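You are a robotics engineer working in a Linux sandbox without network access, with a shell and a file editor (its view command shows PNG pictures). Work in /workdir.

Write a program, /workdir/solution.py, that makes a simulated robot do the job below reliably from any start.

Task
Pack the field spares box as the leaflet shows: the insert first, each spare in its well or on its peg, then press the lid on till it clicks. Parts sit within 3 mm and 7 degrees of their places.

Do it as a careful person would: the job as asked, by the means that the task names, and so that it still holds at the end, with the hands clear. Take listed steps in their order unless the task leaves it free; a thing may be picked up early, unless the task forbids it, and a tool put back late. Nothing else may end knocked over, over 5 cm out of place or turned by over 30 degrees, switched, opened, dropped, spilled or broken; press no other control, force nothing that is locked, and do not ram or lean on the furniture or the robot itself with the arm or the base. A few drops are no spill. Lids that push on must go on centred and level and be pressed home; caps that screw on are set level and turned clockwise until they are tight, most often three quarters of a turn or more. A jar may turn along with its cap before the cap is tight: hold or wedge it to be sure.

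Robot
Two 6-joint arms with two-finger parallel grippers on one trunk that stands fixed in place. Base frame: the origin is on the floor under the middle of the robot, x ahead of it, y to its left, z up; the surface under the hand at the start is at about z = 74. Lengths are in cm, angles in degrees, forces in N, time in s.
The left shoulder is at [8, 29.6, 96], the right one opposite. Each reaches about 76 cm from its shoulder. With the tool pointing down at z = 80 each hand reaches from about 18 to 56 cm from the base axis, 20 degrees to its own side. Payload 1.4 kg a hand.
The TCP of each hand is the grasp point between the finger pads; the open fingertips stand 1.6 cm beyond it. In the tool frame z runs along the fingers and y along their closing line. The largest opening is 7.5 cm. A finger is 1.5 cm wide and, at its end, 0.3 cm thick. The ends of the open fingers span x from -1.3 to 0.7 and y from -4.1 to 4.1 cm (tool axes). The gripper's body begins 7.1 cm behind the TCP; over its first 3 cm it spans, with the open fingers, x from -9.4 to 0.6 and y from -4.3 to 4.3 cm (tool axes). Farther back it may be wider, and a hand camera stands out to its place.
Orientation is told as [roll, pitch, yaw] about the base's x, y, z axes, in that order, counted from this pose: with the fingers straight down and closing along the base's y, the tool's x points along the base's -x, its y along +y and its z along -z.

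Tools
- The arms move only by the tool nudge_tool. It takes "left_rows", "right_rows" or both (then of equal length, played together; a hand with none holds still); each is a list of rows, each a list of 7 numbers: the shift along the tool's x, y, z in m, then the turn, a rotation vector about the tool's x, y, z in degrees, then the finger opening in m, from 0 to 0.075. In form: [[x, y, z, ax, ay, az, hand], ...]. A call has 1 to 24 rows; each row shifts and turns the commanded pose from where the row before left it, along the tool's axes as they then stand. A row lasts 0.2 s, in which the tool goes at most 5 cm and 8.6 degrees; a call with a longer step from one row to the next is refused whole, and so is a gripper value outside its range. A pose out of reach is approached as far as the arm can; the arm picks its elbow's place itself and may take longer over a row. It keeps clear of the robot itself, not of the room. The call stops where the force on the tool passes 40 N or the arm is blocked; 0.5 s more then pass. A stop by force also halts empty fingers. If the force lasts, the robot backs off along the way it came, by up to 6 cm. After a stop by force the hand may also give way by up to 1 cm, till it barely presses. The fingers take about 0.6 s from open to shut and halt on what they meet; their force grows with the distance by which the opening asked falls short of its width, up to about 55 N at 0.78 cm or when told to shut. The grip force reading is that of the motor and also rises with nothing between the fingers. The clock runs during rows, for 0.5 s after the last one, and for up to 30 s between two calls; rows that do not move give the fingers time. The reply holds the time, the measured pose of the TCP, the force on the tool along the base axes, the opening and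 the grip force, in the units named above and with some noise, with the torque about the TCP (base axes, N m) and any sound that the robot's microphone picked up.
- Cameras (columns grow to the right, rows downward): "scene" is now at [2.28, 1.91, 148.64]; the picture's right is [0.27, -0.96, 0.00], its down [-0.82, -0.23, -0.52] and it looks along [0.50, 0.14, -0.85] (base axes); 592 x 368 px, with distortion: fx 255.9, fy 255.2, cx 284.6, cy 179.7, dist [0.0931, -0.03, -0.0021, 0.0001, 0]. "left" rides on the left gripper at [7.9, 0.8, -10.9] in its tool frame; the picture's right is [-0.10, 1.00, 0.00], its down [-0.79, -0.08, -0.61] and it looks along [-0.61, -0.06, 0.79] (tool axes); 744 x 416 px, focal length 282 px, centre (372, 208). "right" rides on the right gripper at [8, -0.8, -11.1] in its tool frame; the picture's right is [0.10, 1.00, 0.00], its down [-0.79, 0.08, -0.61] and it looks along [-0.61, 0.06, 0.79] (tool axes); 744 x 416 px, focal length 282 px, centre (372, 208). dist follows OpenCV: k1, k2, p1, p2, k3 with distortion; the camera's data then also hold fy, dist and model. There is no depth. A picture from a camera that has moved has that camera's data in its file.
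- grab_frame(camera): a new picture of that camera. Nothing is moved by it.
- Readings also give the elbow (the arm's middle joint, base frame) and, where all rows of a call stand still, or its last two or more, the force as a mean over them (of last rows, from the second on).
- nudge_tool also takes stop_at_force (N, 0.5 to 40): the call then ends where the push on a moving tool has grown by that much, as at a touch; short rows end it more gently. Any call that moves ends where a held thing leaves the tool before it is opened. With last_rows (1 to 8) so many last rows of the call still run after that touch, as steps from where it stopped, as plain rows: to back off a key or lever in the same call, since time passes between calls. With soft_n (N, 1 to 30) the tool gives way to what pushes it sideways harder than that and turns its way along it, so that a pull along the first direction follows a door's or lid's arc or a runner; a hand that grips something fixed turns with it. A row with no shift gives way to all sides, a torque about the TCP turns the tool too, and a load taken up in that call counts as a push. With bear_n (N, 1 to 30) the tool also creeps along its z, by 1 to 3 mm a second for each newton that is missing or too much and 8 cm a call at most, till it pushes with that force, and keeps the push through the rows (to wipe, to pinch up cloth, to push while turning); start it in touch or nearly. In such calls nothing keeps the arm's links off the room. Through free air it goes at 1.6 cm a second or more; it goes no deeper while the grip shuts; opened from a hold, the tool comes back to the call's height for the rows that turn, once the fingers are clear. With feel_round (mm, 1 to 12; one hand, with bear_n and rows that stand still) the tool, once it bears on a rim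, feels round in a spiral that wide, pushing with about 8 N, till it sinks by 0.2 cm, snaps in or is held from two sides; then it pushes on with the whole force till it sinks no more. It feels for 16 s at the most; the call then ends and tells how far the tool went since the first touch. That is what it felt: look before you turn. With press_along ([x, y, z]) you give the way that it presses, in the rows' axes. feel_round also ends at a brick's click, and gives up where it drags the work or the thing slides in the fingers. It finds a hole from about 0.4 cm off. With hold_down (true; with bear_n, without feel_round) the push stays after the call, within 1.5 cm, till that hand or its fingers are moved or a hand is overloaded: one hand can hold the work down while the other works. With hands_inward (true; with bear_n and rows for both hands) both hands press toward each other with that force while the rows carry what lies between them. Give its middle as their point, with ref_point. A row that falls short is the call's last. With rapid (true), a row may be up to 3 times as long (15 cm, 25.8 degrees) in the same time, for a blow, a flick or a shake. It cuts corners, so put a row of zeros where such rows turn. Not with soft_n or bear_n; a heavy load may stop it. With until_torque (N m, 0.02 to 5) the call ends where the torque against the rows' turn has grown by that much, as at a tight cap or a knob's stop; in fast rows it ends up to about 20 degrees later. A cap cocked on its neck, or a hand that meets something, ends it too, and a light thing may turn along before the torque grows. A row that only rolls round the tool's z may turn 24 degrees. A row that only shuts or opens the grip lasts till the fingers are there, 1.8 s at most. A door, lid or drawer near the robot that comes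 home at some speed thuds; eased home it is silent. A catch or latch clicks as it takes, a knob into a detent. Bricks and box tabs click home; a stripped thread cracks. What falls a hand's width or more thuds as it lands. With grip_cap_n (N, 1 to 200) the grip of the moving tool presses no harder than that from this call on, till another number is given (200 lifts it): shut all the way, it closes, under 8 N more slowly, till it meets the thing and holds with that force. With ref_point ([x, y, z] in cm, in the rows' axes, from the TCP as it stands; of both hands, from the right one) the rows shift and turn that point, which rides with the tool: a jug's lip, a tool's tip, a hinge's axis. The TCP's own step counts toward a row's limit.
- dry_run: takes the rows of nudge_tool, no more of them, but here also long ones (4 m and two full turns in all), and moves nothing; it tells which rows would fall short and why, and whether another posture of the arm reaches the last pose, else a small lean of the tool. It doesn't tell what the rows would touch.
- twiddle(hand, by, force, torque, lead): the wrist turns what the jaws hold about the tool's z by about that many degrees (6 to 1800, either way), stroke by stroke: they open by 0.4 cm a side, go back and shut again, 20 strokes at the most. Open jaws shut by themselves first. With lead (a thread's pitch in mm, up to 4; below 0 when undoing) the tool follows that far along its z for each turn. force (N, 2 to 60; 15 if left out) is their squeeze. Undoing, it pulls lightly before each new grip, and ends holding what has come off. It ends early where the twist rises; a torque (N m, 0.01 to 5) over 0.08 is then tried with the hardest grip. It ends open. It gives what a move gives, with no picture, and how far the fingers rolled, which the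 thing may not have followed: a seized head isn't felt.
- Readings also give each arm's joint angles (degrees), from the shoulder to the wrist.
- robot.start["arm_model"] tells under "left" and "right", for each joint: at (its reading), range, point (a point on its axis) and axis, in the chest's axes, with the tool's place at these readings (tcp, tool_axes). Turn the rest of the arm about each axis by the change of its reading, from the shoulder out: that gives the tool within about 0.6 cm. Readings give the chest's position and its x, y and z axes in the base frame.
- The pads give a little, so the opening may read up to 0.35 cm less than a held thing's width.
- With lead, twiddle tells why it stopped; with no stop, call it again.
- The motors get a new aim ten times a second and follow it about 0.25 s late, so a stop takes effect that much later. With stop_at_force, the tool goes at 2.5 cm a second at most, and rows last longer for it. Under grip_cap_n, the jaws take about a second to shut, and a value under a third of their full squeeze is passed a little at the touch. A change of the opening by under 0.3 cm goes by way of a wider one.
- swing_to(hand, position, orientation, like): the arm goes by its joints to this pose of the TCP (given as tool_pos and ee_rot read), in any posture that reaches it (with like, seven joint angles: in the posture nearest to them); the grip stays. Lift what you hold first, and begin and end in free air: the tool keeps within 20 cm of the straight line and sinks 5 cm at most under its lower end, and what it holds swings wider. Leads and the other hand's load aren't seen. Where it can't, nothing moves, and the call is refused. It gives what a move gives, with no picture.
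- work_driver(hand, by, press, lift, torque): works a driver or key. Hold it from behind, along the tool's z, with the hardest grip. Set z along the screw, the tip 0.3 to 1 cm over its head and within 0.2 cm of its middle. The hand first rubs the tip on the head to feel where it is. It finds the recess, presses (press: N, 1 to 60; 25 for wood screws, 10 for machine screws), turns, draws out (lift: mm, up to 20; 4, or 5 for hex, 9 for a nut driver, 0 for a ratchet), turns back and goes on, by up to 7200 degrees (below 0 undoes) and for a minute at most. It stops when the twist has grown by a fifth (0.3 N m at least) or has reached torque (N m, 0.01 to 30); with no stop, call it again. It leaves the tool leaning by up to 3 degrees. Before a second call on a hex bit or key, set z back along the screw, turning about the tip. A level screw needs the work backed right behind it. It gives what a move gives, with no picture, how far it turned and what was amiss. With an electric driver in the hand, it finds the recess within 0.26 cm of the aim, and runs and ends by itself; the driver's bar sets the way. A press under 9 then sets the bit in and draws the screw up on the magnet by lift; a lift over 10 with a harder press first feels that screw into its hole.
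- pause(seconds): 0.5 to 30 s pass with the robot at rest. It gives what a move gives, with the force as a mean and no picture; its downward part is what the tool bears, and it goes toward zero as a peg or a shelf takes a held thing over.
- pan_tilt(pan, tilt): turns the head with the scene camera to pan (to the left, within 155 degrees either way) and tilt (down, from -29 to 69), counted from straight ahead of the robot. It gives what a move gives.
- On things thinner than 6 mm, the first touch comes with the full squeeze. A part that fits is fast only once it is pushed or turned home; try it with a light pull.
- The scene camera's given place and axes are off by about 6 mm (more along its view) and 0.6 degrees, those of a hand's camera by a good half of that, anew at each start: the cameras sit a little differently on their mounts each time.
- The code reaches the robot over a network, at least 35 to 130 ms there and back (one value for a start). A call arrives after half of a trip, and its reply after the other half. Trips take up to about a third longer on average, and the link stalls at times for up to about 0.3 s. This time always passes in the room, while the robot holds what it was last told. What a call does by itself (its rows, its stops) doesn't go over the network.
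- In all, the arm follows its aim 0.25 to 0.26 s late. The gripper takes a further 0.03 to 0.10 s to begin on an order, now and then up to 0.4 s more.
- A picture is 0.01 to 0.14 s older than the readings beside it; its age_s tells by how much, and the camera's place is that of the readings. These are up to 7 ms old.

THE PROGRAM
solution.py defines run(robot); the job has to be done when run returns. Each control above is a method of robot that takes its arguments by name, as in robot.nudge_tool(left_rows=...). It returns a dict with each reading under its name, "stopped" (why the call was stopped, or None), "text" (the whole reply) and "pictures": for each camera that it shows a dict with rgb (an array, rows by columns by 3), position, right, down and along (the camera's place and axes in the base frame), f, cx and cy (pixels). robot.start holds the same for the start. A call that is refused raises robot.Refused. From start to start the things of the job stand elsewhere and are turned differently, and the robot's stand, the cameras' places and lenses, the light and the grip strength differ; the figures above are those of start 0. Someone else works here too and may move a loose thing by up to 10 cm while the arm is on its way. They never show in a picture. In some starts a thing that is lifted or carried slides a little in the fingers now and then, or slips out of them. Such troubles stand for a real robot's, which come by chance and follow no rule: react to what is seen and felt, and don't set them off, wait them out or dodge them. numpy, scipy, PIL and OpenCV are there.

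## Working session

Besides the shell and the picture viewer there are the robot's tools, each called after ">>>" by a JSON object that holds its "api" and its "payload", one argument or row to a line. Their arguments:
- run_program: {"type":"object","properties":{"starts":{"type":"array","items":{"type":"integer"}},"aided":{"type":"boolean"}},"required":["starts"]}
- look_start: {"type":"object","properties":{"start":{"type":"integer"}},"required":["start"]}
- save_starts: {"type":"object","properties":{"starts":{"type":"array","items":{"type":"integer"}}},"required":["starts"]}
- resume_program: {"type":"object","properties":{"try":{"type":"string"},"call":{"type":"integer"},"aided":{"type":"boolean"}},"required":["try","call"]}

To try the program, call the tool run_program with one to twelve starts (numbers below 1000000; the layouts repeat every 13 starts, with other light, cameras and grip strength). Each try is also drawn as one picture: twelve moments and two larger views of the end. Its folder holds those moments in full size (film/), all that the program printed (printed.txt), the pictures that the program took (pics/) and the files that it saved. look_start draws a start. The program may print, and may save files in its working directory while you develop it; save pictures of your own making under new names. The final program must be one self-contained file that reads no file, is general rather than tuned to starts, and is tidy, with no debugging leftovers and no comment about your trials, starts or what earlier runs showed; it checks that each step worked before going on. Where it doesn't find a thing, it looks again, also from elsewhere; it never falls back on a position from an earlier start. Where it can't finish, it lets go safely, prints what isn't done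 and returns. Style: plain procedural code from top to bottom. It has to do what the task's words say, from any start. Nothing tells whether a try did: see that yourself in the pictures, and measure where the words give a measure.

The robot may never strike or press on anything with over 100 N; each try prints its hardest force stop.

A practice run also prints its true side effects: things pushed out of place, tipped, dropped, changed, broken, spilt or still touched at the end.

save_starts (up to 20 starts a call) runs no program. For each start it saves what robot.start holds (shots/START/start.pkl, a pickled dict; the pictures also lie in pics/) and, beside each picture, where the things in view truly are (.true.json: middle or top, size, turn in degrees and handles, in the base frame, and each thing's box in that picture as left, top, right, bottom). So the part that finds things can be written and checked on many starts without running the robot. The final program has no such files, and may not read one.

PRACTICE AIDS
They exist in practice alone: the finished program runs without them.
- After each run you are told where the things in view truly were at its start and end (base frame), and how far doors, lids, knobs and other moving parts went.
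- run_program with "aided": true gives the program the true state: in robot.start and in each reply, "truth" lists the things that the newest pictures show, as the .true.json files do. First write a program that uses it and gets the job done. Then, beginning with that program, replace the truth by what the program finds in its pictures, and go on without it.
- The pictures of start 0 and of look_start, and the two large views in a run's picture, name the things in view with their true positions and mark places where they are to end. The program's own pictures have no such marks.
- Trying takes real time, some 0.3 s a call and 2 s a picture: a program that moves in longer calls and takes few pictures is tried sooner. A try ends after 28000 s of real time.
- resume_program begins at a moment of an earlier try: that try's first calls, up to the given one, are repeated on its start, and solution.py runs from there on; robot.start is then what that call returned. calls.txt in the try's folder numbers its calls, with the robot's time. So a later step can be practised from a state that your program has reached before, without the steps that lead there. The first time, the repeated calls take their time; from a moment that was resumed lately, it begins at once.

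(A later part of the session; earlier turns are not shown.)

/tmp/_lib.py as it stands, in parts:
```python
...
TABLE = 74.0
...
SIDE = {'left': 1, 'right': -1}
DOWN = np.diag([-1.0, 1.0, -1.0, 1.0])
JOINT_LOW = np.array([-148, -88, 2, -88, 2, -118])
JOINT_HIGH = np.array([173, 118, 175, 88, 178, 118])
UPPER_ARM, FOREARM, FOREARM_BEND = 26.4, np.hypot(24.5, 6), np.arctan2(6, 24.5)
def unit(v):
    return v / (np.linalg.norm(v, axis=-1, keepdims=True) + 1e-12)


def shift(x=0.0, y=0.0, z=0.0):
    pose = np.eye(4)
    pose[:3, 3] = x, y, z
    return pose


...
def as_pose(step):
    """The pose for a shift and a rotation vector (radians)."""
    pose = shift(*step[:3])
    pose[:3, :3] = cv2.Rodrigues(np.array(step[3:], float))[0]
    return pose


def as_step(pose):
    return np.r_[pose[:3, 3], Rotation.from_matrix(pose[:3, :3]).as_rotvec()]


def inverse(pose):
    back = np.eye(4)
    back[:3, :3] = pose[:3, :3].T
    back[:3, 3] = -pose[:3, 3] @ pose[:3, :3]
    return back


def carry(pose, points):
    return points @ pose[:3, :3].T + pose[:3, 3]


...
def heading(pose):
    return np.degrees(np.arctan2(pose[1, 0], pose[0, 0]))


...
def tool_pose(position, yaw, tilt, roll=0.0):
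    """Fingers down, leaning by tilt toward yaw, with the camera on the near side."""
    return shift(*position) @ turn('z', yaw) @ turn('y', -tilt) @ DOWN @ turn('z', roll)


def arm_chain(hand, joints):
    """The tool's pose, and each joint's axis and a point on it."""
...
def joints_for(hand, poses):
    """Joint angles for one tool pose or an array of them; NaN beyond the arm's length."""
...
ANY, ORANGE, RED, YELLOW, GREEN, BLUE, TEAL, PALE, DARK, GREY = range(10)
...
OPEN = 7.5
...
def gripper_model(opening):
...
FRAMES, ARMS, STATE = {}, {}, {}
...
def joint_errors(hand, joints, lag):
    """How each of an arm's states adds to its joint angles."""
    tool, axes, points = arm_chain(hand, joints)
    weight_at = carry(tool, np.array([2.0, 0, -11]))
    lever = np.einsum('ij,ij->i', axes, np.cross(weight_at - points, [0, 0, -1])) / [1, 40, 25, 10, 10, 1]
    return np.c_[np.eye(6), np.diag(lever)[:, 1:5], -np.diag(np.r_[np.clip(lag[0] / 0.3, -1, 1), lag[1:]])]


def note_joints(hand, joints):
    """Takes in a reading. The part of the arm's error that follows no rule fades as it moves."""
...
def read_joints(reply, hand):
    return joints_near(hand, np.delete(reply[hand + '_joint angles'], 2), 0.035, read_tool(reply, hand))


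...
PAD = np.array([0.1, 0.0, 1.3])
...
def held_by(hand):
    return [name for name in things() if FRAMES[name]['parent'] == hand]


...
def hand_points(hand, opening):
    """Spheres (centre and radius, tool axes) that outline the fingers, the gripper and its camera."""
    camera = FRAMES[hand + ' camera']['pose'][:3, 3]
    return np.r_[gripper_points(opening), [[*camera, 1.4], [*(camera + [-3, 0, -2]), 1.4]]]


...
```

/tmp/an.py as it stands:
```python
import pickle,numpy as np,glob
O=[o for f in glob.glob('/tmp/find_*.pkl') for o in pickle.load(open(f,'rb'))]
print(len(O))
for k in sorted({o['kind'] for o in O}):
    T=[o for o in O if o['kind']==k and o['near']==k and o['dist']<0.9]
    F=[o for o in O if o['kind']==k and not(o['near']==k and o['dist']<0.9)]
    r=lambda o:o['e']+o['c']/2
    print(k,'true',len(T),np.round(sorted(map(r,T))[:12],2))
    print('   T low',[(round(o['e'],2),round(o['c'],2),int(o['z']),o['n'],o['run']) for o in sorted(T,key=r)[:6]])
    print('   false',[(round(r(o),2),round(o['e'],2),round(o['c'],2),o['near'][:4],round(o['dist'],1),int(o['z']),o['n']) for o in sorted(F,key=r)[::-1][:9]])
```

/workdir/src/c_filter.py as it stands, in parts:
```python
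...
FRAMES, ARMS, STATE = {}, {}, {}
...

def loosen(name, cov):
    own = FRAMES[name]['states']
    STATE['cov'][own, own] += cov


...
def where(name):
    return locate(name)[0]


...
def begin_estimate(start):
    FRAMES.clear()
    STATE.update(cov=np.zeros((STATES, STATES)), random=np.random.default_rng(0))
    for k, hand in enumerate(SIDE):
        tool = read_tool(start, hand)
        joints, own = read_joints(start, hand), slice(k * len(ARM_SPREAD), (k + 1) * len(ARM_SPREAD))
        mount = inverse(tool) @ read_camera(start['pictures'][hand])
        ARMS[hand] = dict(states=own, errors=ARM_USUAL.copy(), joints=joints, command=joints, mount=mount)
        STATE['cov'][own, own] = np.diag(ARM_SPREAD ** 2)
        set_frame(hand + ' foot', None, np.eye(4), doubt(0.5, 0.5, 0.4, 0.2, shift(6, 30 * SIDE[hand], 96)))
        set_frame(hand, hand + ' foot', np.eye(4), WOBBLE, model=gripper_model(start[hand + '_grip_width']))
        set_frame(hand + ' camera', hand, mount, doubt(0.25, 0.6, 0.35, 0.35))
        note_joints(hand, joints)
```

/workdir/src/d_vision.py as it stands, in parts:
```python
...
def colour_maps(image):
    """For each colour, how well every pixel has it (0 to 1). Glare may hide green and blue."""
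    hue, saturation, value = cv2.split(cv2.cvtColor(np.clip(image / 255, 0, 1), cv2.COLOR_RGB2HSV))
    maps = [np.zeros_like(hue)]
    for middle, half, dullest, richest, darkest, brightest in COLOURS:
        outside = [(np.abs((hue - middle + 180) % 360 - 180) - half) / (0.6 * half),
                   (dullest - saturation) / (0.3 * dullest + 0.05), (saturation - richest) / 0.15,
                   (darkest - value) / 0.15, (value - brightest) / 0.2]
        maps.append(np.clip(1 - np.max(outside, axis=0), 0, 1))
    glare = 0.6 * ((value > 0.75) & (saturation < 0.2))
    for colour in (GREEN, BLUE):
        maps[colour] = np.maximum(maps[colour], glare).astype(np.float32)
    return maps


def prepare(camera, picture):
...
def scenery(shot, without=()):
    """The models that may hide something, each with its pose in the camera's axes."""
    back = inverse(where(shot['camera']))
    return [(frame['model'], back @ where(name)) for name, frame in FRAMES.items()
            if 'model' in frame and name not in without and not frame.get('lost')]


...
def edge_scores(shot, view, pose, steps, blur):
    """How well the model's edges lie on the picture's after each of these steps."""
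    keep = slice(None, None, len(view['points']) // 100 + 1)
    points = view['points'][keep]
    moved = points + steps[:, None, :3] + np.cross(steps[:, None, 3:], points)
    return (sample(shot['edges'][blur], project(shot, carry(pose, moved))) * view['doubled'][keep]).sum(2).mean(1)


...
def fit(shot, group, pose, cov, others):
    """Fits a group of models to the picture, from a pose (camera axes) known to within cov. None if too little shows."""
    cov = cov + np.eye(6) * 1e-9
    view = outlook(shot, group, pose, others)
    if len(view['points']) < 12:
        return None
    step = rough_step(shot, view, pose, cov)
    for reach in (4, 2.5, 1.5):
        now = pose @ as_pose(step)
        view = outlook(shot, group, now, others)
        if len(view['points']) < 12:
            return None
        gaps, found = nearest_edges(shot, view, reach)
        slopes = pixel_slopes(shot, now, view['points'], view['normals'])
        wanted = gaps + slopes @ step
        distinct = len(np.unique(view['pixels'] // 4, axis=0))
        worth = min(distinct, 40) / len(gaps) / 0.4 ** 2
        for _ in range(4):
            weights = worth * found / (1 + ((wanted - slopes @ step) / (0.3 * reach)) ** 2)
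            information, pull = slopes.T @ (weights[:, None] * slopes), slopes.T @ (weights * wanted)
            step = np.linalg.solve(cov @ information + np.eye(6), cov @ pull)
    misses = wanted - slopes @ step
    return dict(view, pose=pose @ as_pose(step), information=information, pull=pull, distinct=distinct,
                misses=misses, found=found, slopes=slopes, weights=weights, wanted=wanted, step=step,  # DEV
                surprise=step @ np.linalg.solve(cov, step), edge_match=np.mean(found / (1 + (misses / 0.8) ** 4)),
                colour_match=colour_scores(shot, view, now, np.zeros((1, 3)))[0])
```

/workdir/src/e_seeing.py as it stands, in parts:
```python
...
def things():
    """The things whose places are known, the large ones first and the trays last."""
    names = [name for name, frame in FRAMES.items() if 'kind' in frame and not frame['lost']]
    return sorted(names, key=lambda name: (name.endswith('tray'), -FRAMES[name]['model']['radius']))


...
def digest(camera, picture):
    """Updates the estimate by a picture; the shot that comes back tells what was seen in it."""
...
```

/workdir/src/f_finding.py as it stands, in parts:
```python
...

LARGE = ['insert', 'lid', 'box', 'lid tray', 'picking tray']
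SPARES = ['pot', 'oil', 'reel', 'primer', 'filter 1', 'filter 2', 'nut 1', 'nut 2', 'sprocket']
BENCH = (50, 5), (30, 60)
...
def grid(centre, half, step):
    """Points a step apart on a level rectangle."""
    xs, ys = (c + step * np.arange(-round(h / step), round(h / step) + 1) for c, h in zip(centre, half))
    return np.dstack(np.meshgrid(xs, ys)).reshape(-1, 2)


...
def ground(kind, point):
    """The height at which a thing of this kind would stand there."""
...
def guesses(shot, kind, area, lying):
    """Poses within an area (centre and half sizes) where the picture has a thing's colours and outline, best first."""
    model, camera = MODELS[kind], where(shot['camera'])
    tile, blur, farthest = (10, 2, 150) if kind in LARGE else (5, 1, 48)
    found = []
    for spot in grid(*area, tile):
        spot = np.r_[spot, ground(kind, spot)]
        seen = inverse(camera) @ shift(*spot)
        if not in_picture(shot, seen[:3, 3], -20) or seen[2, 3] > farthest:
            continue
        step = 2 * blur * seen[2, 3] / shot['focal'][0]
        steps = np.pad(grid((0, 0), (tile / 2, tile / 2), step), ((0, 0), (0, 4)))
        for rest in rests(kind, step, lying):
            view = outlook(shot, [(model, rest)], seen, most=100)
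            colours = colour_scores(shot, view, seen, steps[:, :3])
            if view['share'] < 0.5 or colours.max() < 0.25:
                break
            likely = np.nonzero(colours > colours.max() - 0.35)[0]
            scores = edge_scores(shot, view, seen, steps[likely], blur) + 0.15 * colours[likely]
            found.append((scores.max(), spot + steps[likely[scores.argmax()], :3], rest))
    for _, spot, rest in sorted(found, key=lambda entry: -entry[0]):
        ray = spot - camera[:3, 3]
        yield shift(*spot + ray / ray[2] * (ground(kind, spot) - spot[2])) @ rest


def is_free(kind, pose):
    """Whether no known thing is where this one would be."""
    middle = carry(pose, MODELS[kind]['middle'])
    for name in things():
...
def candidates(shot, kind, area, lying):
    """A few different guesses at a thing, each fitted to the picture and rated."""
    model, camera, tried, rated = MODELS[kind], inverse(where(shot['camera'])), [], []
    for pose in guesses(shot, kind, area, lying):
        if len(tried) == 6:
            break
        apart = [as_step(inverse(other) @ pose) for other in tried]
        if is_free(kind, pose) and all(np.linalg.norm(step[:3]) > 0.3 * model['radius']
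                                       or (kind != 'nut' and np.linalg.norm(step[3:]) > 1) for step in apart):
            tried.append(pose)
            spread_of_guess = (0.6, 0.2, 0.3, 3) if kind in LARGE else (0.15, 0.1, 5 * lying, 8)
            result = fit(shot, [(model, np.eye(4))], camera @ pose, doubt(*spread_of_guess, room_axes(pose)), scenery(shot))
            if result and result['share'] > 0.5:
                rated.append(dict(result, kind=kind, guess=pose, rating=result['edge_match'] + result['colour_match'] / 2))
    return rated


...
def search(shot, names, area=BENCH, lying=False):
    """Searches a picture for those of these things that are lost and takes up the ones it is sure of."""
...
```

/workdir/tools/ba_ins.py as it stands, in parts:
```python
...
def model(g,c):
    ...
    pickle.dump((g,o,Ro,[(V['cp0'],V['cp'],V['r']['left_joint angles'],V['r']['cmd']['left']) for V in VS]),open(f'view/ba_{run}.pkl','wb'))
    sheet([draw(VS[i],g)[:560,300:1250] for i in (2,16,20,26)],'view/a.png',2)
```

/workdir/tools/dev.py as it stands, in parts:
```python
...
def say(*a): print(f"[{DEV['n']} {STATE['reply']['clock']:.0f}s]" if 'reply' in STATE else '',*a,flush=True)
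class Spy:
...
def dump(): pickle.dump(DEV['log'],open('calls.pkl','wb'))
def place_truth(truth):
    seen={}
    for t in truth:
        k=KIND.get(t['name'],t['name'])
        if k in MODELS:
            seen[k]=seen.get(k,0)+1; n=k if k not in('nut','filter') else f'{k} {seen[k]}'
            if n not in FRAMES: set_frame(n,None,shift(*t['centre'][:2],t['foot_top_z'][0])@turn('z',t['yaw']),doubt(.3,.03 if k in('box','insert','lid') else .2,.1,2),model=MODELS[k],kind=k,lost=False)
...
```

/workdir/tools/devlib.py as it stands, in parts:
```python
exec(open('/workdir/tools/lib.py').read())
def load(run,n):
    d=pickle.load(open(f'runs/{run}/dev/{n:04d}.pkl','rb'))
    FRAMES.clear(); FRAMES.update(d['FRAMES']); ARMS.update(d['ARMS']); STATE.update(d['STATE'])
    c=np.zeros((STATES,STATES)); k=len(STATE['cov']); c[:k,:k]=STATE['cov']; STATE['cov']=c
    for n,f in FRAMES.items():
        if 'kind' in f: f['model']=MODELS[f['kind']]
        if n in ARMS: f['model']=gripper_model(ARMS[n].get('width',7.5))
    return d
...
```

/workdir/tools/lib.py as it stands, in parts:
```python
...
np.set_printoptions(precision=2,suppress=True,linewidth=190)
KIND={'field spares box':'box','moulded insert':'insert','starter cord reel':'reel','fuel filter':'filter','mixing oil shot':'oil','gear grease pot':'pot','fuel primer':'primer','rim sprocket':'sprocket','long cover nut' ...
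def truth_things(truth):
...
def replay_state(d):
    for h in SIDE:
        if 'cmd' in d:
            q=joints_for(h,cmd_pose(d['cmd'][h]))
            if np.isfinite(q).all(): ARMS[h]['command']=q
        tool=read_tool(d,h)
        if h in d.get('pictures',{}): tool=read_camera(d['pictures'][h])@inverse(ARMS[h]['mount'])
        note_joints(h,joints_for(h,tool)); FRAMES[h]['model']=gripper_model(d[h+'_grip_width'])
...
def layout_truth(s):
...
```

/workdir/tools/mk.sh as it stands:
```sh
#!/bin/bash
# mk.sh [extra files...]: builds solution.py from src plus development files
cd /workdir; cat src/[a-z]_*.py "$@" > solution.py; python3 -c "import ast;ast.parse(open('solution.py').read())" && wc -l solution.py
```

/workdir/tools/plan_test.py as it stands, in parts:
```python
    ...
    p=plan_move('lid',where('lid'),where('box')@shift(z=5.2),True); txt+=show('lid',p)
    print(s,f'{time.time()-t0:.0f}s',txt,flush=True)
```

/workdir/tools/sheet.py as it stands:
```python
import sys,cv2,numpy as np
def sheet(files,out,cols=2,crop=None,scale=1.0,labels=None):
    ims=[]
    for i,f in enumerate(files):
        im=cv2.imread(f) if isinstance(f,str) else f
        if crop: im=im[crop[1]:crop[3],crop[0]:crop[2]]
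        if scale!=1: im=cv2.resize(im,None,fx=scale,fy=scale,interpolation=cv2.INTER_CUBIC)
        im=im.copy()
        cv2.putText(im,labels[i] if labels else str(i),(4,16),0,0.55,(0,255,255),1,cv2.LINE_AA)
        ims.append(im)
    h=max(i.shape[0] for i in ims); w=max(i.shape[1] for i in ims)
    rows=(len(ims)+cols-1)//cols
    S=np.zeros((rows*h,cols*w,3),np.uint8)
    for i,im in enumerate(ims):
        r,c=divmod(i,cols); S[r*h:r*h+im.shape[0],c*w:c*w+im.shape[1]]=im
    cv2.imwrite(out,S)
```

```bash
cd /workdir; export OMP_NUM_THREADS=1 OPENBLAS_NUM_THREADS=1; python3 - <<'E'
import re
p='src/d_vision.py'; s=open(p).read()
s=s.replace('''"""For each colour, how well every pixel has it (0 to 1). Glare may hide green and blue."""''','''"""For each colour, how well every pixel has it (0 to 1). Glare bleaches green and blue, and turns orange yellow."""''')
s=s.replace('''        maps[colour] = np.maximum(maps[colour], glare).astype(np.float32)
    return maps
''','''        maps[colour] = np.maximum(maps[colour], glare)
    maps[ORANGE] = np.maximum(maps[ORANGE], 0.7 * ((value > 0.92) & (hue < 62) & (saturation > 0.08)))
    return [colour_map.astype(np.float32) for colour_map in maps]
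''')
s=s.replace('''            if 'model' in frame and name not in without and not frame.get('lost')]''','''            if 'model' in frame and name not in without and not is_lost(name)]''')
open(p,'w').write(s)
p='src/c_filter.py'; s=open(p).read()
s=s.replace('''def loosen(name, cov):''','''def is_lost(name):
    """Whether a frame's place is unknown, or that of one it hangs on."""
    return name is not None and (name not in FRAMES or FRAMES[name].get('lost') or is_lost(FRAMES[name]['parent']))


def loosen(name, cov):''')
open(p,'w').write(s)
p='src/e_seeing.py'; s=open(p).read()
s=s.replace("if 'kind' in frame and not frame['lost']]","if 'kind' in frame and not is_lost(name)]")
open(p,'w').write(s)
p='src/f_finding.py'; s=open(p).read()
s=s.replace('''            likely = np.nonzero(colours > colours.max() - 0.35)[0]
            scores = edge_scores(shot, view, seen, steps[likely], blur) + 0.15 * colours[likely]
            found.append((scores.max(), spot + steps[likely[scores.argmax()], :3], rest))
    for _, spot, rest in sorted(found, key=lambda entry: -entry[0]):
        ray = spot - camera[:3, 3]
        yield shift(*spot + ray / ray[2] * (ground(kind, spot) - spot[2])) @ rest
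''','''            likely = np.nonzero(colours > colours.max() - 0.35)[0]
            scores = edge_scores(shot, view, seen, steps[likely], blur) + 0.15 * colours[likely]
            if scores.max() > 0.25:
                best = np.repeat(likely[np.argsort(-scores)[:6]], 30)
                finer = steps[best] + STATE['random'].uniform(-step, step, (len(best), 6)) * jitter
                scores = edge_scores(shot, view, seen, finer, blur - 1) + 0.15 * colours[best]
                found.append((scores.max(), shift(*spot) @ as_pose(finer[scores.argmax()]) @ rest, spot[2]))
    for _, pose, level in sorted(found, key=lambda entry: -entry[0]):
        ray = pose[:3, 3] - camera[:3, 3]
        yield shift(*ray / ray[2] * (ground(kind, pose[:3, 3]) - level)) @ pose
''')
s=s.replace('''    found = []
    for spot in grid(*area, tile):''','''    found, jitter = [], np.array([0.5, 0.5, 0, 0, 0, 0.75 / model['radius']])
    for spot in grid(*area, tile):''')
open(p,'w').write(s)
E
cat > tools/find_test.py <<'E'
exec(open('/workdir/tools/lib.py').read())
OUT=[]
for run in sys.argv[1:]:
    L=pickle.load(open(f'runs/010_start{run}/log.pkl','rb')); begin_estimate(L[0][1]); d=L[1][1]; replay_state(d)
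    shot=digest('scene',d['pictures']['scene']); TH=[t for t in layout_truth(int(run))]; txt=run; t0=time.time()
    for _,dd in L:
        for t in dd['truth']:
            if t['name'] in KIND and not any(np.hypot(*np.subtract(t['centre'][:2],u['centre'][:2]))<1 for u in TH): TH.append(t)
    for k in ('insert','lid','box','picking tray'):
        cs=sorted(candidates(shot,k,BENCH,False),key=lambda c:-c['rating'])
        search(shot,[k],BENCH)
        t=[t for t in TH if KIND.get(t['name'],t['name'])==k][0]
        txt+=f" {k}:"+(f"d{np.hypot(*(where(k)[:2,3]-t['centre'][:2])):.1f} y{(heading(where(k))-t['yaw']+90)%360-90:.0f}" if k in things() else 'NONE')+str([round(float(c['rating']),2) for c in cs[:2]])
    print(txt,f'{time.time()-t0:.0f}s',flush=True)
    for i,(tag,d) in enumerate(L[2:]):
        if i%6 not in(0,2): continue
        replay_state(d); cam,pic=list(d['pictures'].items())[0]; shot=digest(cam,pic); t0=time.time()
        off=where('box')[:2,3]-[t for t in TH if t['name']=='field spares box'][0]['centre'][:2]
        for k in sorted(set(map(kind_of,SPARES))):
            for c in candidates(shot,k,BENCH,False):
                p=(where(shot['camera'])@c['pose'])[:3,3]
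                near=min([t for t in TH if t['name'] in KIND],key=lambda t:np.hypot(*(p[:2]-off-t['centre'][:2]))); dist=np.hypot(*(p[:2]-off-near['centre'][:2]))
                OUT.append(dict(run=run,i=i,kind=k,near=KIND[near['name']],lying=near['tilt']>20,dist=float(dist),e=float(c['edge_match']),c=float(c['colour_match']),z=c['pose'][2,3],share=c['share'],p=p,n=c['distinct']))
pickle.dump(OUT,open(f'/tmp/find_{sys.argv[1]}.pkl','wb'))
E
rm /tmp/find_*.pkl; (python3 tools/find_test.py 0 2 3 4 6 7 > /tmp/f1.txt 2>&1 &  python3 tools/find_test.py 8 9 10 11 12 14 > /tmp/f2.txt 2>&1; wait); cat /tmp/f1.txt /tmp/f2.txt; sed -i "s/o\['dist'\]<0.9/o['dist']<1.3/g" /tmp/an.py; python3 /tmp/an.py
```

```text
0 insert:d0.7 y-1[1.29, 0.82] lid:d0.4 y179[1.24, 0.96] box:d0.8 y-0[1.18, 0.96] picking tray:d1.6 y-0[1.11, 0.91] 28s
2 insert:d0.6 y-0[1.32, 0.94] lid:d0.3 y180[1.27, 0.97] box:d0.2 y180[1.22, 0.9] picking tray:d0.7 y-0[1.32, 1.09] 29s
3 insert:d1.0 y0[1.28, 0.8] lid:d1.1 y180[1.18, 0.9] box:d1.3 y-1[1.1, 0.93] picking tray:d1.5 y-0[0.92, 0.8] 32s
4 insert:d0.2 y1[1.16, 0.65] lid:d0.6 y180[1.03, 1.03] box:d0.5 y180[1.13, 0.9] picking tray:d0.5 y0[1.25, 0.97] 26s
6 insert:d0.7 y1[1.21, 0.87] lid:d0.9 y181[1.16, 0.93] box:d1.3 y180[1.21, 1.2] picking tray:d0.7 y0[1.21, 1.0] 20s
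7 insert:d0.4 y0[1.2, 0.7] lid:d0.2 y181[1.24, 0.97] box:d0.3 y1[1.24, 1.01] picking tray:d0.4 y0[1.21, 1.07] 24s
8 insert:d0.1 y0[1.28, 0.87] lid:d0.1 y180[1.17, 1.04] box:d0.2 y181[1.24, 1.0] picking tray:d0.7 y0[1.18, 1.04] 25s
9 insert:d1.0 y0[1.29, 0.71] lid:d1.0 y180[1.22, 0.89] box:d0.5 y-0[1.15, 1.05] picking tray:d0.2 y-1[1.26, 1.02] 31s
10 insert:d1.0 y0[1.24, 0.81] lid:d1.0 y180[1.37, 1.0] box:d1.1 y-1[1.28, 1.26] picking tray:d0.9 y-0[1.21, 1.03] 25s
11 insert:d0.6 y-0[1.21, 0.71] lid:d0.5 y180[1.15, 0.96] box:d0.6 y-0[1.2, 0.99] picking tray:d0.8 y0[1.18, 0.99] 24s
12 insert:d1.3 y-0[1.25, 0.76] lid:d0.7 y180[1.38, 0.97] box:d0.9 y180[1.28, 0.85] picking tray:d0.4 y-0[1.22, 1.08] 32s
14 insert:d0.2 y-1[1.31, 0.91] lid:d0.2 y179[1.24, 0.96] box:d0.5 y180[1.21, 1.15] picking tray:d0.8 y-1[1.17, 1.03] 36s
1686
filter true 49 [0.82 0.82 0.83 0.83 0.85 0.87 0.87 0.88 0.99 1.02 1.02 1.05]
   T low [(0.49, 0.66, 38, 31, '8'), (0.5, 0.64, 48, 15, '11'), (0.45, 0.76, 43, 23, '6'), (0.48, 0.7, 44, 21, '14'), (0.47, 0.76, 41, 24, '10'), (0.5, 0.75, 45, 17, '8')]
   false [(0.84, 0.47, 0.73, 'oil', 2.2, 39, 24), (0.82, 0.51, 0.62, 'nut', 1.2, 36, 17), (0.8, 0.48, 0.65, 'nut', 1.1, 39, 18), (0.79, 0.44, 0.7, 'box', 12.7, 34, 23), (0.79, 0.38, 0.81, 'filt', 5.6, 37, 26), (0.79, 0.36, 0.86, 'inse', 10.3, 47, 23), (0.78, 0.44, 0.68, 'inse', 11.3, 26, 38), (0.77, 0.44, 0.66, 'inse', 7.9, 47, 21), (0.77, 0.46, 0.62, 'oil', 4.9, 23, 33)]
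nut true 43 [0.91 0.91 0.94 0.95 0.95 0.96 0.96 0.98 1.01 1.01 1.02 1.02]
   T low [(0.41, 1.0, 45, 18, '10'), (0.41, 1.0, 37, 22, '7'), (0.44, 1.0, 38, 23, '8'), (0.45, 1.0, 39, 19, '6'), (0.59, 0.72, 40, 25, '12'), (0.46, 1.0, 33, 26, '10')]
   false [(1.12, 0.62, 1.0, 'reel', 2.8, 47, 10), (1.11, 0.65, 0.92, 'filt', 0.6, 35, 25), (1.11, 0.63, 0.97, 'filt', 1.1, 43, 19), (1.1, 0.6, 1.0, 'filt', 1.1, 40, 19), (1.07, 0.59, 0.95, 'filt', 0.7, 37, 17), (1.05, 0.67, 0.76, 'prim', 0.5, 39, 19), (1.04, 0.56, 0.95, 'filt', 0.6, 45, 20), (1.03, 0.61, 0.85, 'filt', 1.5, 46, 17), (1.03, 0.53, 1.0, 'filt', 0.1, 40, 21)]
oil true 31 [0.69 0.78 0.99 1.04 1.06 1.09 1.09 1.09 1.12 1.14 1.17 1.18]
   T low [(0.34, 0.71, 46, 27, '12'), (0.43, 0.69, 35, 39, '11'), (0.57, 0.84, 41, 42, '6'), (0.61, 0.86, 41, 30, '7'), (0.67, 0.78, 45, 24, '12'), (0.64, 0.9, 38, 29, '0')]
   false [(0.9, 0.48, 0.82, 'oil', 1.5, 45, 26), (0.77, 0.37, 0.8, 'oil', 1.3, 40, 33), (0.74, 0.58, 0.32, 'nut', 1.9, 36, 36), (0.73, 0.35, 0.76, 'oil', 1.4, 45, 28), (0.72, 0.37, 0.7, 'oil', 1.5, 42, 35), (0.66, 0.5, 0.31, 'oil', 4.9, 23, 47), (0.65, 0.49, 0.33, 'nut', 1.4, 36, 33), (0.65, 0.48, 0.33, 'reel', 9.4, 44, 25), (0.63, 0.49, 0.28, 'nut', 2.3, 39, 37)]
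pot true 30 [0.84 0.9  0.96 0.97 1.19 1.21 1.26 1.28 1.28 1.29 1.29 1.29]
   T low [(0.4, 0.89, 29, 51, '9'), (0.49, 0.83, 35, 47, '6'), (0.54, 0.83, 40, 39, '3'), (0.54, 0.86, 42, 40, '0'), (0.81, 0.75, 47, 26, '4'), (0.81, 0.8, 33, 51, '4')]
   false [(0.86, 0.44, 0.86, 'pot', 1.4, 41, 49), (0.86, 0.51, 0.69, 'pot', 1.4, 44, 35), (0.85, 0.56, 0.58, 'reel', 0.3, 41, 36), (0.83, 0.64, 0.39, 'reel', 0.6, 40, 33), (0.78, 0.44, 0.67, 'reel', 0.4, 38, 42), (0.77, 0.55, 0.44, 'spro', 1.3, 35, 41), (0.77, 0.59, 0.35, 'lid', 19.9, 45, 32), (0.76, 0.59, 0.35, 'reel', 0.3, 34, 46), (0.76, 0.5, 0.52, 'spro', 1.4, 30, 52)]
primer true 24 [0.51 0.67 0.88 0.9  1.05 1.09 1.1  1.14 1.16 1.16 1.16 1.18]
   T low [(0.5, 0.03, 38, 13, '3'), (0.43, 0.48, 45, 23, '0'), (0.72, 0.31, 44, 18, '6'), (0.68, 0.45, 35, 18, '8'), (0.8, 0.5, 27, 27, '6'), (0.72, 0.73, 31, 29, '6')]
   false [(0.99, 0.78, 0.42, 'prim', 1.6, 45, 14), (0.89, 0.67, 0.44, 'prim', 1.7, 34, 18), (0.87, 0.74, 0.24, 'nut', 0.2, 40, 23), (0.82, 0.7, 0.24, 'nut', 0.2, 46, 16), (0.8, 0.63, 0.35, 'prim', 1.6, 30, 19), (0.76, 0.6, 0.32, 'prim', 2.1, 47, 22), (0.75, 0.59, 0.33, 'oil', 0.7, 45, 12), (0.72, 0.61, 0.23, 'nut', 0.6, 44, 21), (0.72, 0.59, 0.26, 'inse', 12.7, 37, 12)]
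reel true 29 [0.72 0.87 0.98 1.07 1.14 1.14 1.22 1.22 1.24 1.25 1.27 1.27]
   T low [(0.44, 0.57, 34, 43, '3'), (0.46, 0.84, 39, 37, '11'), (0.6, 0.76, 38, 42, '6'), (0.71, 0.72, 38, 42, '14'), (0.83, 0.62, 41, 37, '12'), (0.86, 0.57, 34, 55, '4')]
   false [(1.32, 0.85, 0.95, 'reel', 1.3, 49, 41), (0.91, 0.74, 0.33, 'pot', 1.0, 36, 28), (0.83, 0.52, 0.62, 'pot', 0.7, 33, 53), (0.74, 0.62, 0.24, 'pot', 0.2, 29, 53), (0.73, 0.56, 0.34, 'lid', 20.5, 45, 28), (0.72, 0.52, 0.4, 'pot', 0.1, 45, 35), (0.72, 0.37, 0.71, 'reel', 1.5, 47, 39), (0.71, 0.41, 0.6, 'pot', 0.6, 29, 58), (0.7, 0.42, 0.57, 'oil', 3.8, 40, 36)]
sprocket true 30 [0.49 0.59 0.71 0.87 0.99 1.08 1.09 1.09 1.14 1.19 1.2  1.25]
   T low [(0.35, 0.28, 37, 41, '3'), (0.32, 0.54, 36, 39, '8'), (0.48, 0.47, 39, 37, '3'), (0.53, 0.7, 33, 45, '7'), (0.6, 0.78, 37, 39, '10'), (0.63, 0.9, 36, 37, '8')]
   false [(0.93, 0.58, 0.71, 'prim', 4.5, 45, 19), (0.93, 0.6, 0.66, 'pot', 1.4, 37, 26), (0.93, 0.49, 0.87, 'reel', 6.2, 43, 29), (0.92, 0.46, 0.91, 'nut', 2.0, 47, 21), (0.88, 0.55, 0.66, 'filt', 5.5, 46, 18), (0.87, 0.4, 0.94, 'lid', 14.9, 42, 38), (0.87, 0.55, 0.65, 'lid', 22.0, 47, 35), (0.87, 0.59, 0.56, 'reel', 3.1, 32, 39), (0.87, 0.45, 0.85, 'inse', 6.9, 31, 42)]
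```

```bash
cd /workdir; export OMP_NUM_THREADS=1 OPENBLAS_NUM_THREADS=1; cat > /tmp/v.py <<'E'
exec(open('/workdir/tools/lib.py').read())
ims=[]
for run in (0,2,3,4,6,7,8,9,10,11,12,14):
    L=pickle.load(open(f'runs/010_start{run}/log.pkl','rb'))
    t=[t for t in layout_truth(run) if t['name']=='field spares box'][0]
    im=np.array(L[2][1]['pictures']['left']['rgb'])[:,:,::-1].copy()[0:416,100:650]
    im=cv2.resize(im,None,fx=.55,fy=.55,interpolation=cv2.INTER_AREA)
    cv2.putText(im,f"{run} yaw {t['yaw']}",(5,20),0,.6,(0,255,255),2); ims.append(im)
cv2.imwrite('view/a.png',np.vstack([np.hstack(ims[i:i+4]) for i in (0,4,8)]))
E
python3 /tmp/v.py; ls view
```

```text
a.png
b.png
ba_005_start1.pkl
ba_005_start5.pkl
f0.png
f1.png
f10.png
f11.png
f12.png
f2.png
f3.png
f4.png
f5.png
f6.png
f7.png
f8.png
f9.png
s010_a.png
s010_b.png
s010_c.png
```

View /workdir/view/a.png

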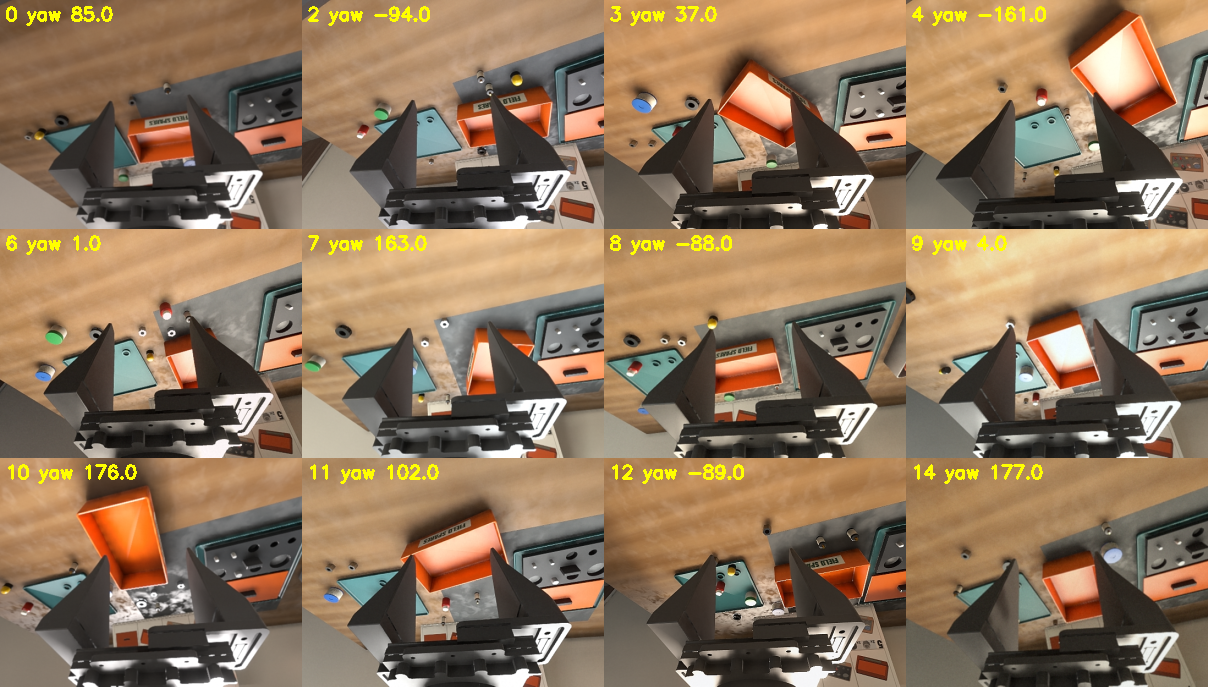

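```bash
cd /workdir; cat > src/g_motion.py <<'E'


# ---------------------------------------------------------------- moving the soft arms
# A joint sticks until its command leads it by some degrees, so every command
# leads by what that joint last needed in that direction, plus its sag under a load.

LEAD = np.array([[-0.6, -1.8, -1.4, -1.5, -1.15, -1.0], [0.55, 1.5, 0.6, 1.6, 1.15, 1.0]])
SMALLEST_MOVE = np.array([0.02, 0.04, 0.04, 0.4, 0.3, 0.3])
RUN_UP = np.array([0.35, 0.5, 0.55, 0.8, 0.6, 0.6])
TRAVEL_HEIGHT = TABLE + 9
SHOULDER = 1


class Setback(Exception):
    """A step did not work. The job goes on from what the robot then holds and sees."""


def link_angles(hand):
    """The joint readings corrected for the play and give of the gears."""
    arm = ARMS[hand]
    return arm['joints'] + arm['effect'][:, 10:] @ arm['errors'][10:]


def angles_for(hand, poses):
    """The link angles at which the tool truly has these poses."""
    arm = ARMS[hand]
    angles = joints_for(hand, inverse(FRAMES[hand + ' foot']['pose']) @ poses @ inverse(FRAMES[hand]['pose']))
    typical = np.where(np.isfinite(angles), angles, arm['joints']).reshape(-1, 6)[0]
    return angles - joint_errors(hand, typical, np.zeros(6)) @ arm['errors']


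def pose_at(hand, angles):
    """The tool's true pose at these link angles."""
    true = angles + joint_errors(hand, angles, np.zeros(6)) @ ARMS[hand]['errors']
    return FRAMES[hand + ' foot']['pose'] @ arm_chain(hand, true)[0] @ FRAMES[hand]['pose']


def room_to_limits(angles):
    """Degrees left to the nearest joint limit or to a straight elbow; negative when out of reach."""
    room = np.minimum(angles - JOINT_LOW, JOINT_HIGH - angles)
    room[..., 2] = np.minimum(room[..., 2], angles[..., 2] - np.degrees(FOREARM_BEND) - 3)
    return np.nan_to_num(room.min(), nan=-99)


def within_limits(commands):
    low = JOINT_LOW + 0.5
    low[2] = np.degrees(FOREARM_BEND) + 3
    return np.clip(commands, low, JOINT_HIGH - 0.5)


def take_reply(reply):
    for hand, arm in ARMS.items():
        note_joints(hand, read_joints(reply, hand))
        arm['width'] = reply[hand + '_grip_width']
        FRAMES[hand]['model'] = gripper_model(arm['width'])
    STATE['reply'] = reply
    STATE['clicks'] += reply['text'].lower().count('click')


def restate_command(robot, hand):
    """After a call that ended by itself, commands the arm to stay where it is."""
    arm = ARMS[hand]
    arm['command'] = within_limits(arm['joints'] + arm['lead'].mean(0) + arm['sag'])
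    pose = arm_chain(hand, arm['command'])[0]
    take_reply(robot.swing_to(hand=hand, position=pose[:3, 3].tolist(), like=list(STATE['reply'][hand + '_joint angles']),
                              orientation=Rotation.from_matrix((pose @ DOWN)[:3, :3]).as_euler('xyz', True).tolist()))


def send(robot, hand, commands, **options):
    """Plays joint commands, one to a row. It is a setback if the robot stops or its load slips out."""
    arm = ARMS[hand]
    rows, last = [], arm_chain(hand, arm['command'])[0]
    for command in within_limits(commands):
        pose = arm_chain(hand, command)[0]
        step = as_step(inverse(last) @ pose)
        pieces = int(max(np.linalg.norm(step[:3]) / 4.9, np.degrees(np.linalg.norm(step[3:])) / 8.5)) + 1
        for k in range(pieces):
            moved = as_pose(step * k / pieces)[:3, :3].T @ step[:3] / pieces
            rows.append([*(moved / 100).tolist(), *np.degrees(step[3:] / pieces).tolist(), arm['opening'] / 100])
        last, arm['command'] = pose, command
    for first in range(0, len(rows), 24):
        reply = robot.nudge_tool(**{hand + '_rows': rows[first:first + 24]}, **options)
        take_reply(reply)
        if reply['stopped'] or 'out of reach' in reply['text']:
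            restate_command(robot, hand)
            raise Setback(reply['stopped'] or 'a pose was out of reach')
        if held_by(hand) and arm['opening'] == 0 and arm['width'] < 0.4:
            restate_command(robot, hand)
            raise Setback('it slipped out of the fingers')


def drive(robot, hand, path, free=True):
    """Leads the links along a path of angles; in free air it learns how far each joint trails."""
    arm, start = ARMS[hand], link_angles(hand)
    path = np.array(path)
    steps = np.diff(np.r_[[start], path], axis=0)
    moving = np.abs(path - start).max(0) > SMALLEST_MOVE
    upward = np.where(moving, 0.5 + 0.5 * np.clip(steps / (0.3 * np.abs(steps).mean(0) + 1e-9), -1, 1), 0.5)
    leads = arm['lead'][0] + upward * (arm['lead'][1] - arm['lead'][0]) + arm['sag']
    commands = np.where(moving, path, start) + leads
    send(robot, hand, np.r_[[start + leads[0]], commands] if len(path) > 1 else commands)
    short = np.clip(path[-1] - link_angles(hand), -0.6, 0.6)
    for j in np.nonzero(free & (np.abs(path - start).max(0) > RUN_UP) & (np.abs(upward[-1] - 0.5) > 0.49))[0]:
        way = int(upward[-1, j] > 0.5)
        arm['lead'][way, j] = LEAD[way, j] + np.clip(arm['lead'][way, j] + 0.7 * short[j] - LEAD[way, j], -1, 1)


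def creep(robot, hand, goal):
    """Sets the joints that are off the goal exactly: each backs away, then comes up to it in one even stroke."""
    arm = ARMS[hand]
    off = np.abs(goal - link_angles(hand)) > SMALLEST_MOVE
    back = goal - RUN_UP + arm['lead'][0] + arm['sag']
    end = goal + arm['last lead'] + arm['sag']
    stroke = [back, back, end - RUN_UP, end - RUN_UP / 2, end, end]
    send(robot, hand, np.where(off, stroke, arm['command']))
    learnt = arm['last lead'] + 0.8 * off * np.clip(goal - link_angles(hand), -1, 1)
    arm['last lead'] = LEAD[1] + np.clip(learnt - LEAD[1], -1.5, 1.5)


def grip(robot, hand, opening, force=200):
    arm = ARMS[hand]
    arm['opening'] = float(np.clip(opening, 0, OPEN))
    send(robot, hand, [arm['command']] * 2, grip_cap_n=force)


def line_to(hand, goal, step):
    """Link angles along the straight way from the tool's pose to the goal."""
    start = where(hand)
    way = as_step(inverse(start) @ goal)
    count = int(max(np.linalg.norm(way[:3]), np.degrees(np.linalg.norm(way[3:])) / 2.5) / step) + 1
    path = angles_for(hand, np.array([start @ as_pose(way * (k + 1) / count) for k in range(count)]))
    path += np.linspace(1, 0, count + 1)[1:, None] * (link_angles(hand) - angles_for(hand, start))
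    if not np.isfinite(path).all():
        raise Setback('a pose was out of reach')
    return path


def glide(robot, hand, goal, step=1.0, free=True):
    drive(robot, hand, line_to(hand, goal, step), free)


def angles_to_shift(hand, point, move):
    """Link angles that shift a point of the tool by move while the wrist joints stay put."""
    angles = link_angles(hand)
    goal = carry(pose_at(hand, angles), point) + move
    for _ in range(3):
        here = carry(pose_at(hand, angles), point)
        _, axes, points = arm_chain(hand, angles)
        slope = np.radians(np.cross(axes[:3], here - points[:3]).T)
        angles[:3] += np.linalg.solve(slope.T @ slope + 1e-4 * np.eye(3), slope.T @ (goal - here))
    return angles


def settle(robot, hand, goal, tolerance):
    """Brings the pads to their place in a tool pose by small corrections."""
    for _ in range(4):
        miss = carry(goal, PAD) - carry(where(hand), PAD)
        if np.linalg.norm(miss) > tolerance:
            drive(robot, hand, [angles_to_shift(hand, PAD, miss)])


def lowest_point(hand, pose):
    spheres = hand_points(hand, OPEN)
    heights = [(carry(pose, spheres[:, :3])[:, 2] - spheres[:, 3]).min()]
    for name in held_by(hand):
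        heights.append(carry(pose @ FRAMES[name]['pose'], FRAMES[name]['model']['creases'][:, :3])[:, 2].min())
    return min(heights)


def raised(hand, pose, height):
    """The pose raised by a height, and drawn in toward the shoulder as far as the arm's reach calls for."""
    outward = unit(pose[:2, 3] - [6, 30 * SIDE[hand]])
    options = [shift(*-outward * pull, height) @ pose for pull in (0, 1, 2, 4, 7)]
    return next((option for option in options if room_to_limits(angles_for(hand, option)) > 2.5), pose)


def rise(robot, hand):
    """Takes the hand and its load straight up until they are truly above everything on the table."""
    for _ in range(5):
        lack = TRAVEL_HEIGHT - lowest_point(hand, where(hand))
        if lack < 0.7:
            return
        path = line_to(hand, raised(hand, where(hand), min(lack + 0.3, 4.5)), 1.2)
        drive(robot, hand, path, free=False)
        if held_by(hand):
            ARMS[hand]['sag'][1:5] += 0.8 * np.clip(path[-1] - link_angles(hand), -2, 2)[1:5]
    raise Setback('the hand could not rise')


def travel(robot, hand, goal):
    """Goes by the joints to a pose above the things, keeping the hand and its load above them."""
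    rise(robot, hand)
    start, end = link_angles(hand), angles_for(hand, goal)
    if room_to_limits(end) < 0:
        raise Setback('a pose was out of reach')
    speed = np.array([4, 5, 6, 7, 7, 7]) * (0.8 if held_by(hand) else 1)
    count = int((np.abs(end - start) / speed).max() * 1.3) + 2
    share = np.linspace(0, 1, count + 1)[1:]
    share = (share + (1 - np.cos(np.pi * share)) / 2) / 2
    path = start + share[:, None] * (end - start)
    for k in range(count - 1):
        pose = pose_at(hand, path[k])
        lack = TRAVEL_HEIGHT + 1 - lowest_point(hand, pose)
        if lack > 0:
            path[k] = angles_for(hand, raised(hand, pose, lack))
    drive(robot, hand, path)


def park(robot, hand):
    pose = tool_pose((22, 48 * SIDE[hand], 96), 25 * SIDE[hand], 5)
    if np.linalg.norm(where(hand)[:3, 3] - pose[:3, 3]) > 5:
        travel(robot, hand, pose)


def make_way(robot, hand):
    """Parks the other hand."""
    park(robot, 'right' if hand == 'left' else 'left')


def begin_motion(robot):
    STATE['clicks'] = 0
    for arm in ARMS.values():
        arm.update({'lead': LEAD.copy(), 'last lead': LEAD[1].copy(), 'sag': np.zeros(6), 'opening': OPEN})
    take_reply(robot.start)
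    for hand in ARMS:
        restate_command(robot, hand)
E
cat > ex10.py <<'E'
def job(robot):
    begin_estimate(robot.start); begin_motion(robot); rg=np.random.default_rng(1); hand='left'
    park(robot,'right')
    for p,yaw,t in (((42,20,86),20,8),((58,18,86),-10,35)):
        travel(robot,hand,tool_pose(p,yaw,t)); base=link_angles(hand); say('AT',base,ARMS[hand]['lead'])
        for k in range(14):
            goal=base+rg.normal(size=6)*.2
            if k>5: goal[3:]=link_angles(hand)[3:]; goal[1]=link_angles(hand)[1]
            creep(robot,hand,goal); say(k,link_angles(hand)-goal,(pose_at(hand,link_angles(hand))-pose_at(hand,goal))[:3,3]*10,ARMS[hand]['last lead'])
        for k in range(3):
            a=link_angles(hand); c=ARMS[hand]['command'].copy()
            send(robot,hand,[np.where(np.arange(6)==1,a[1]+ARMS[hand]['last lead'][1]+s,c) for s in (.25,.5,.75,1,1)]); say('dip',link_angles(hand)-a)
            creep(robot,hand,base); say(k,link_angles(hand)-base)
def run(robot):
    try: job(Spy(robot))
    finally: dump()
E
sed -i 's/def place_truth(truth):/def place_truth(truth):/' tools/dev.py; tools/mk.sh tools/dev.py ex10.py
```

```text
1419 solution.py
```

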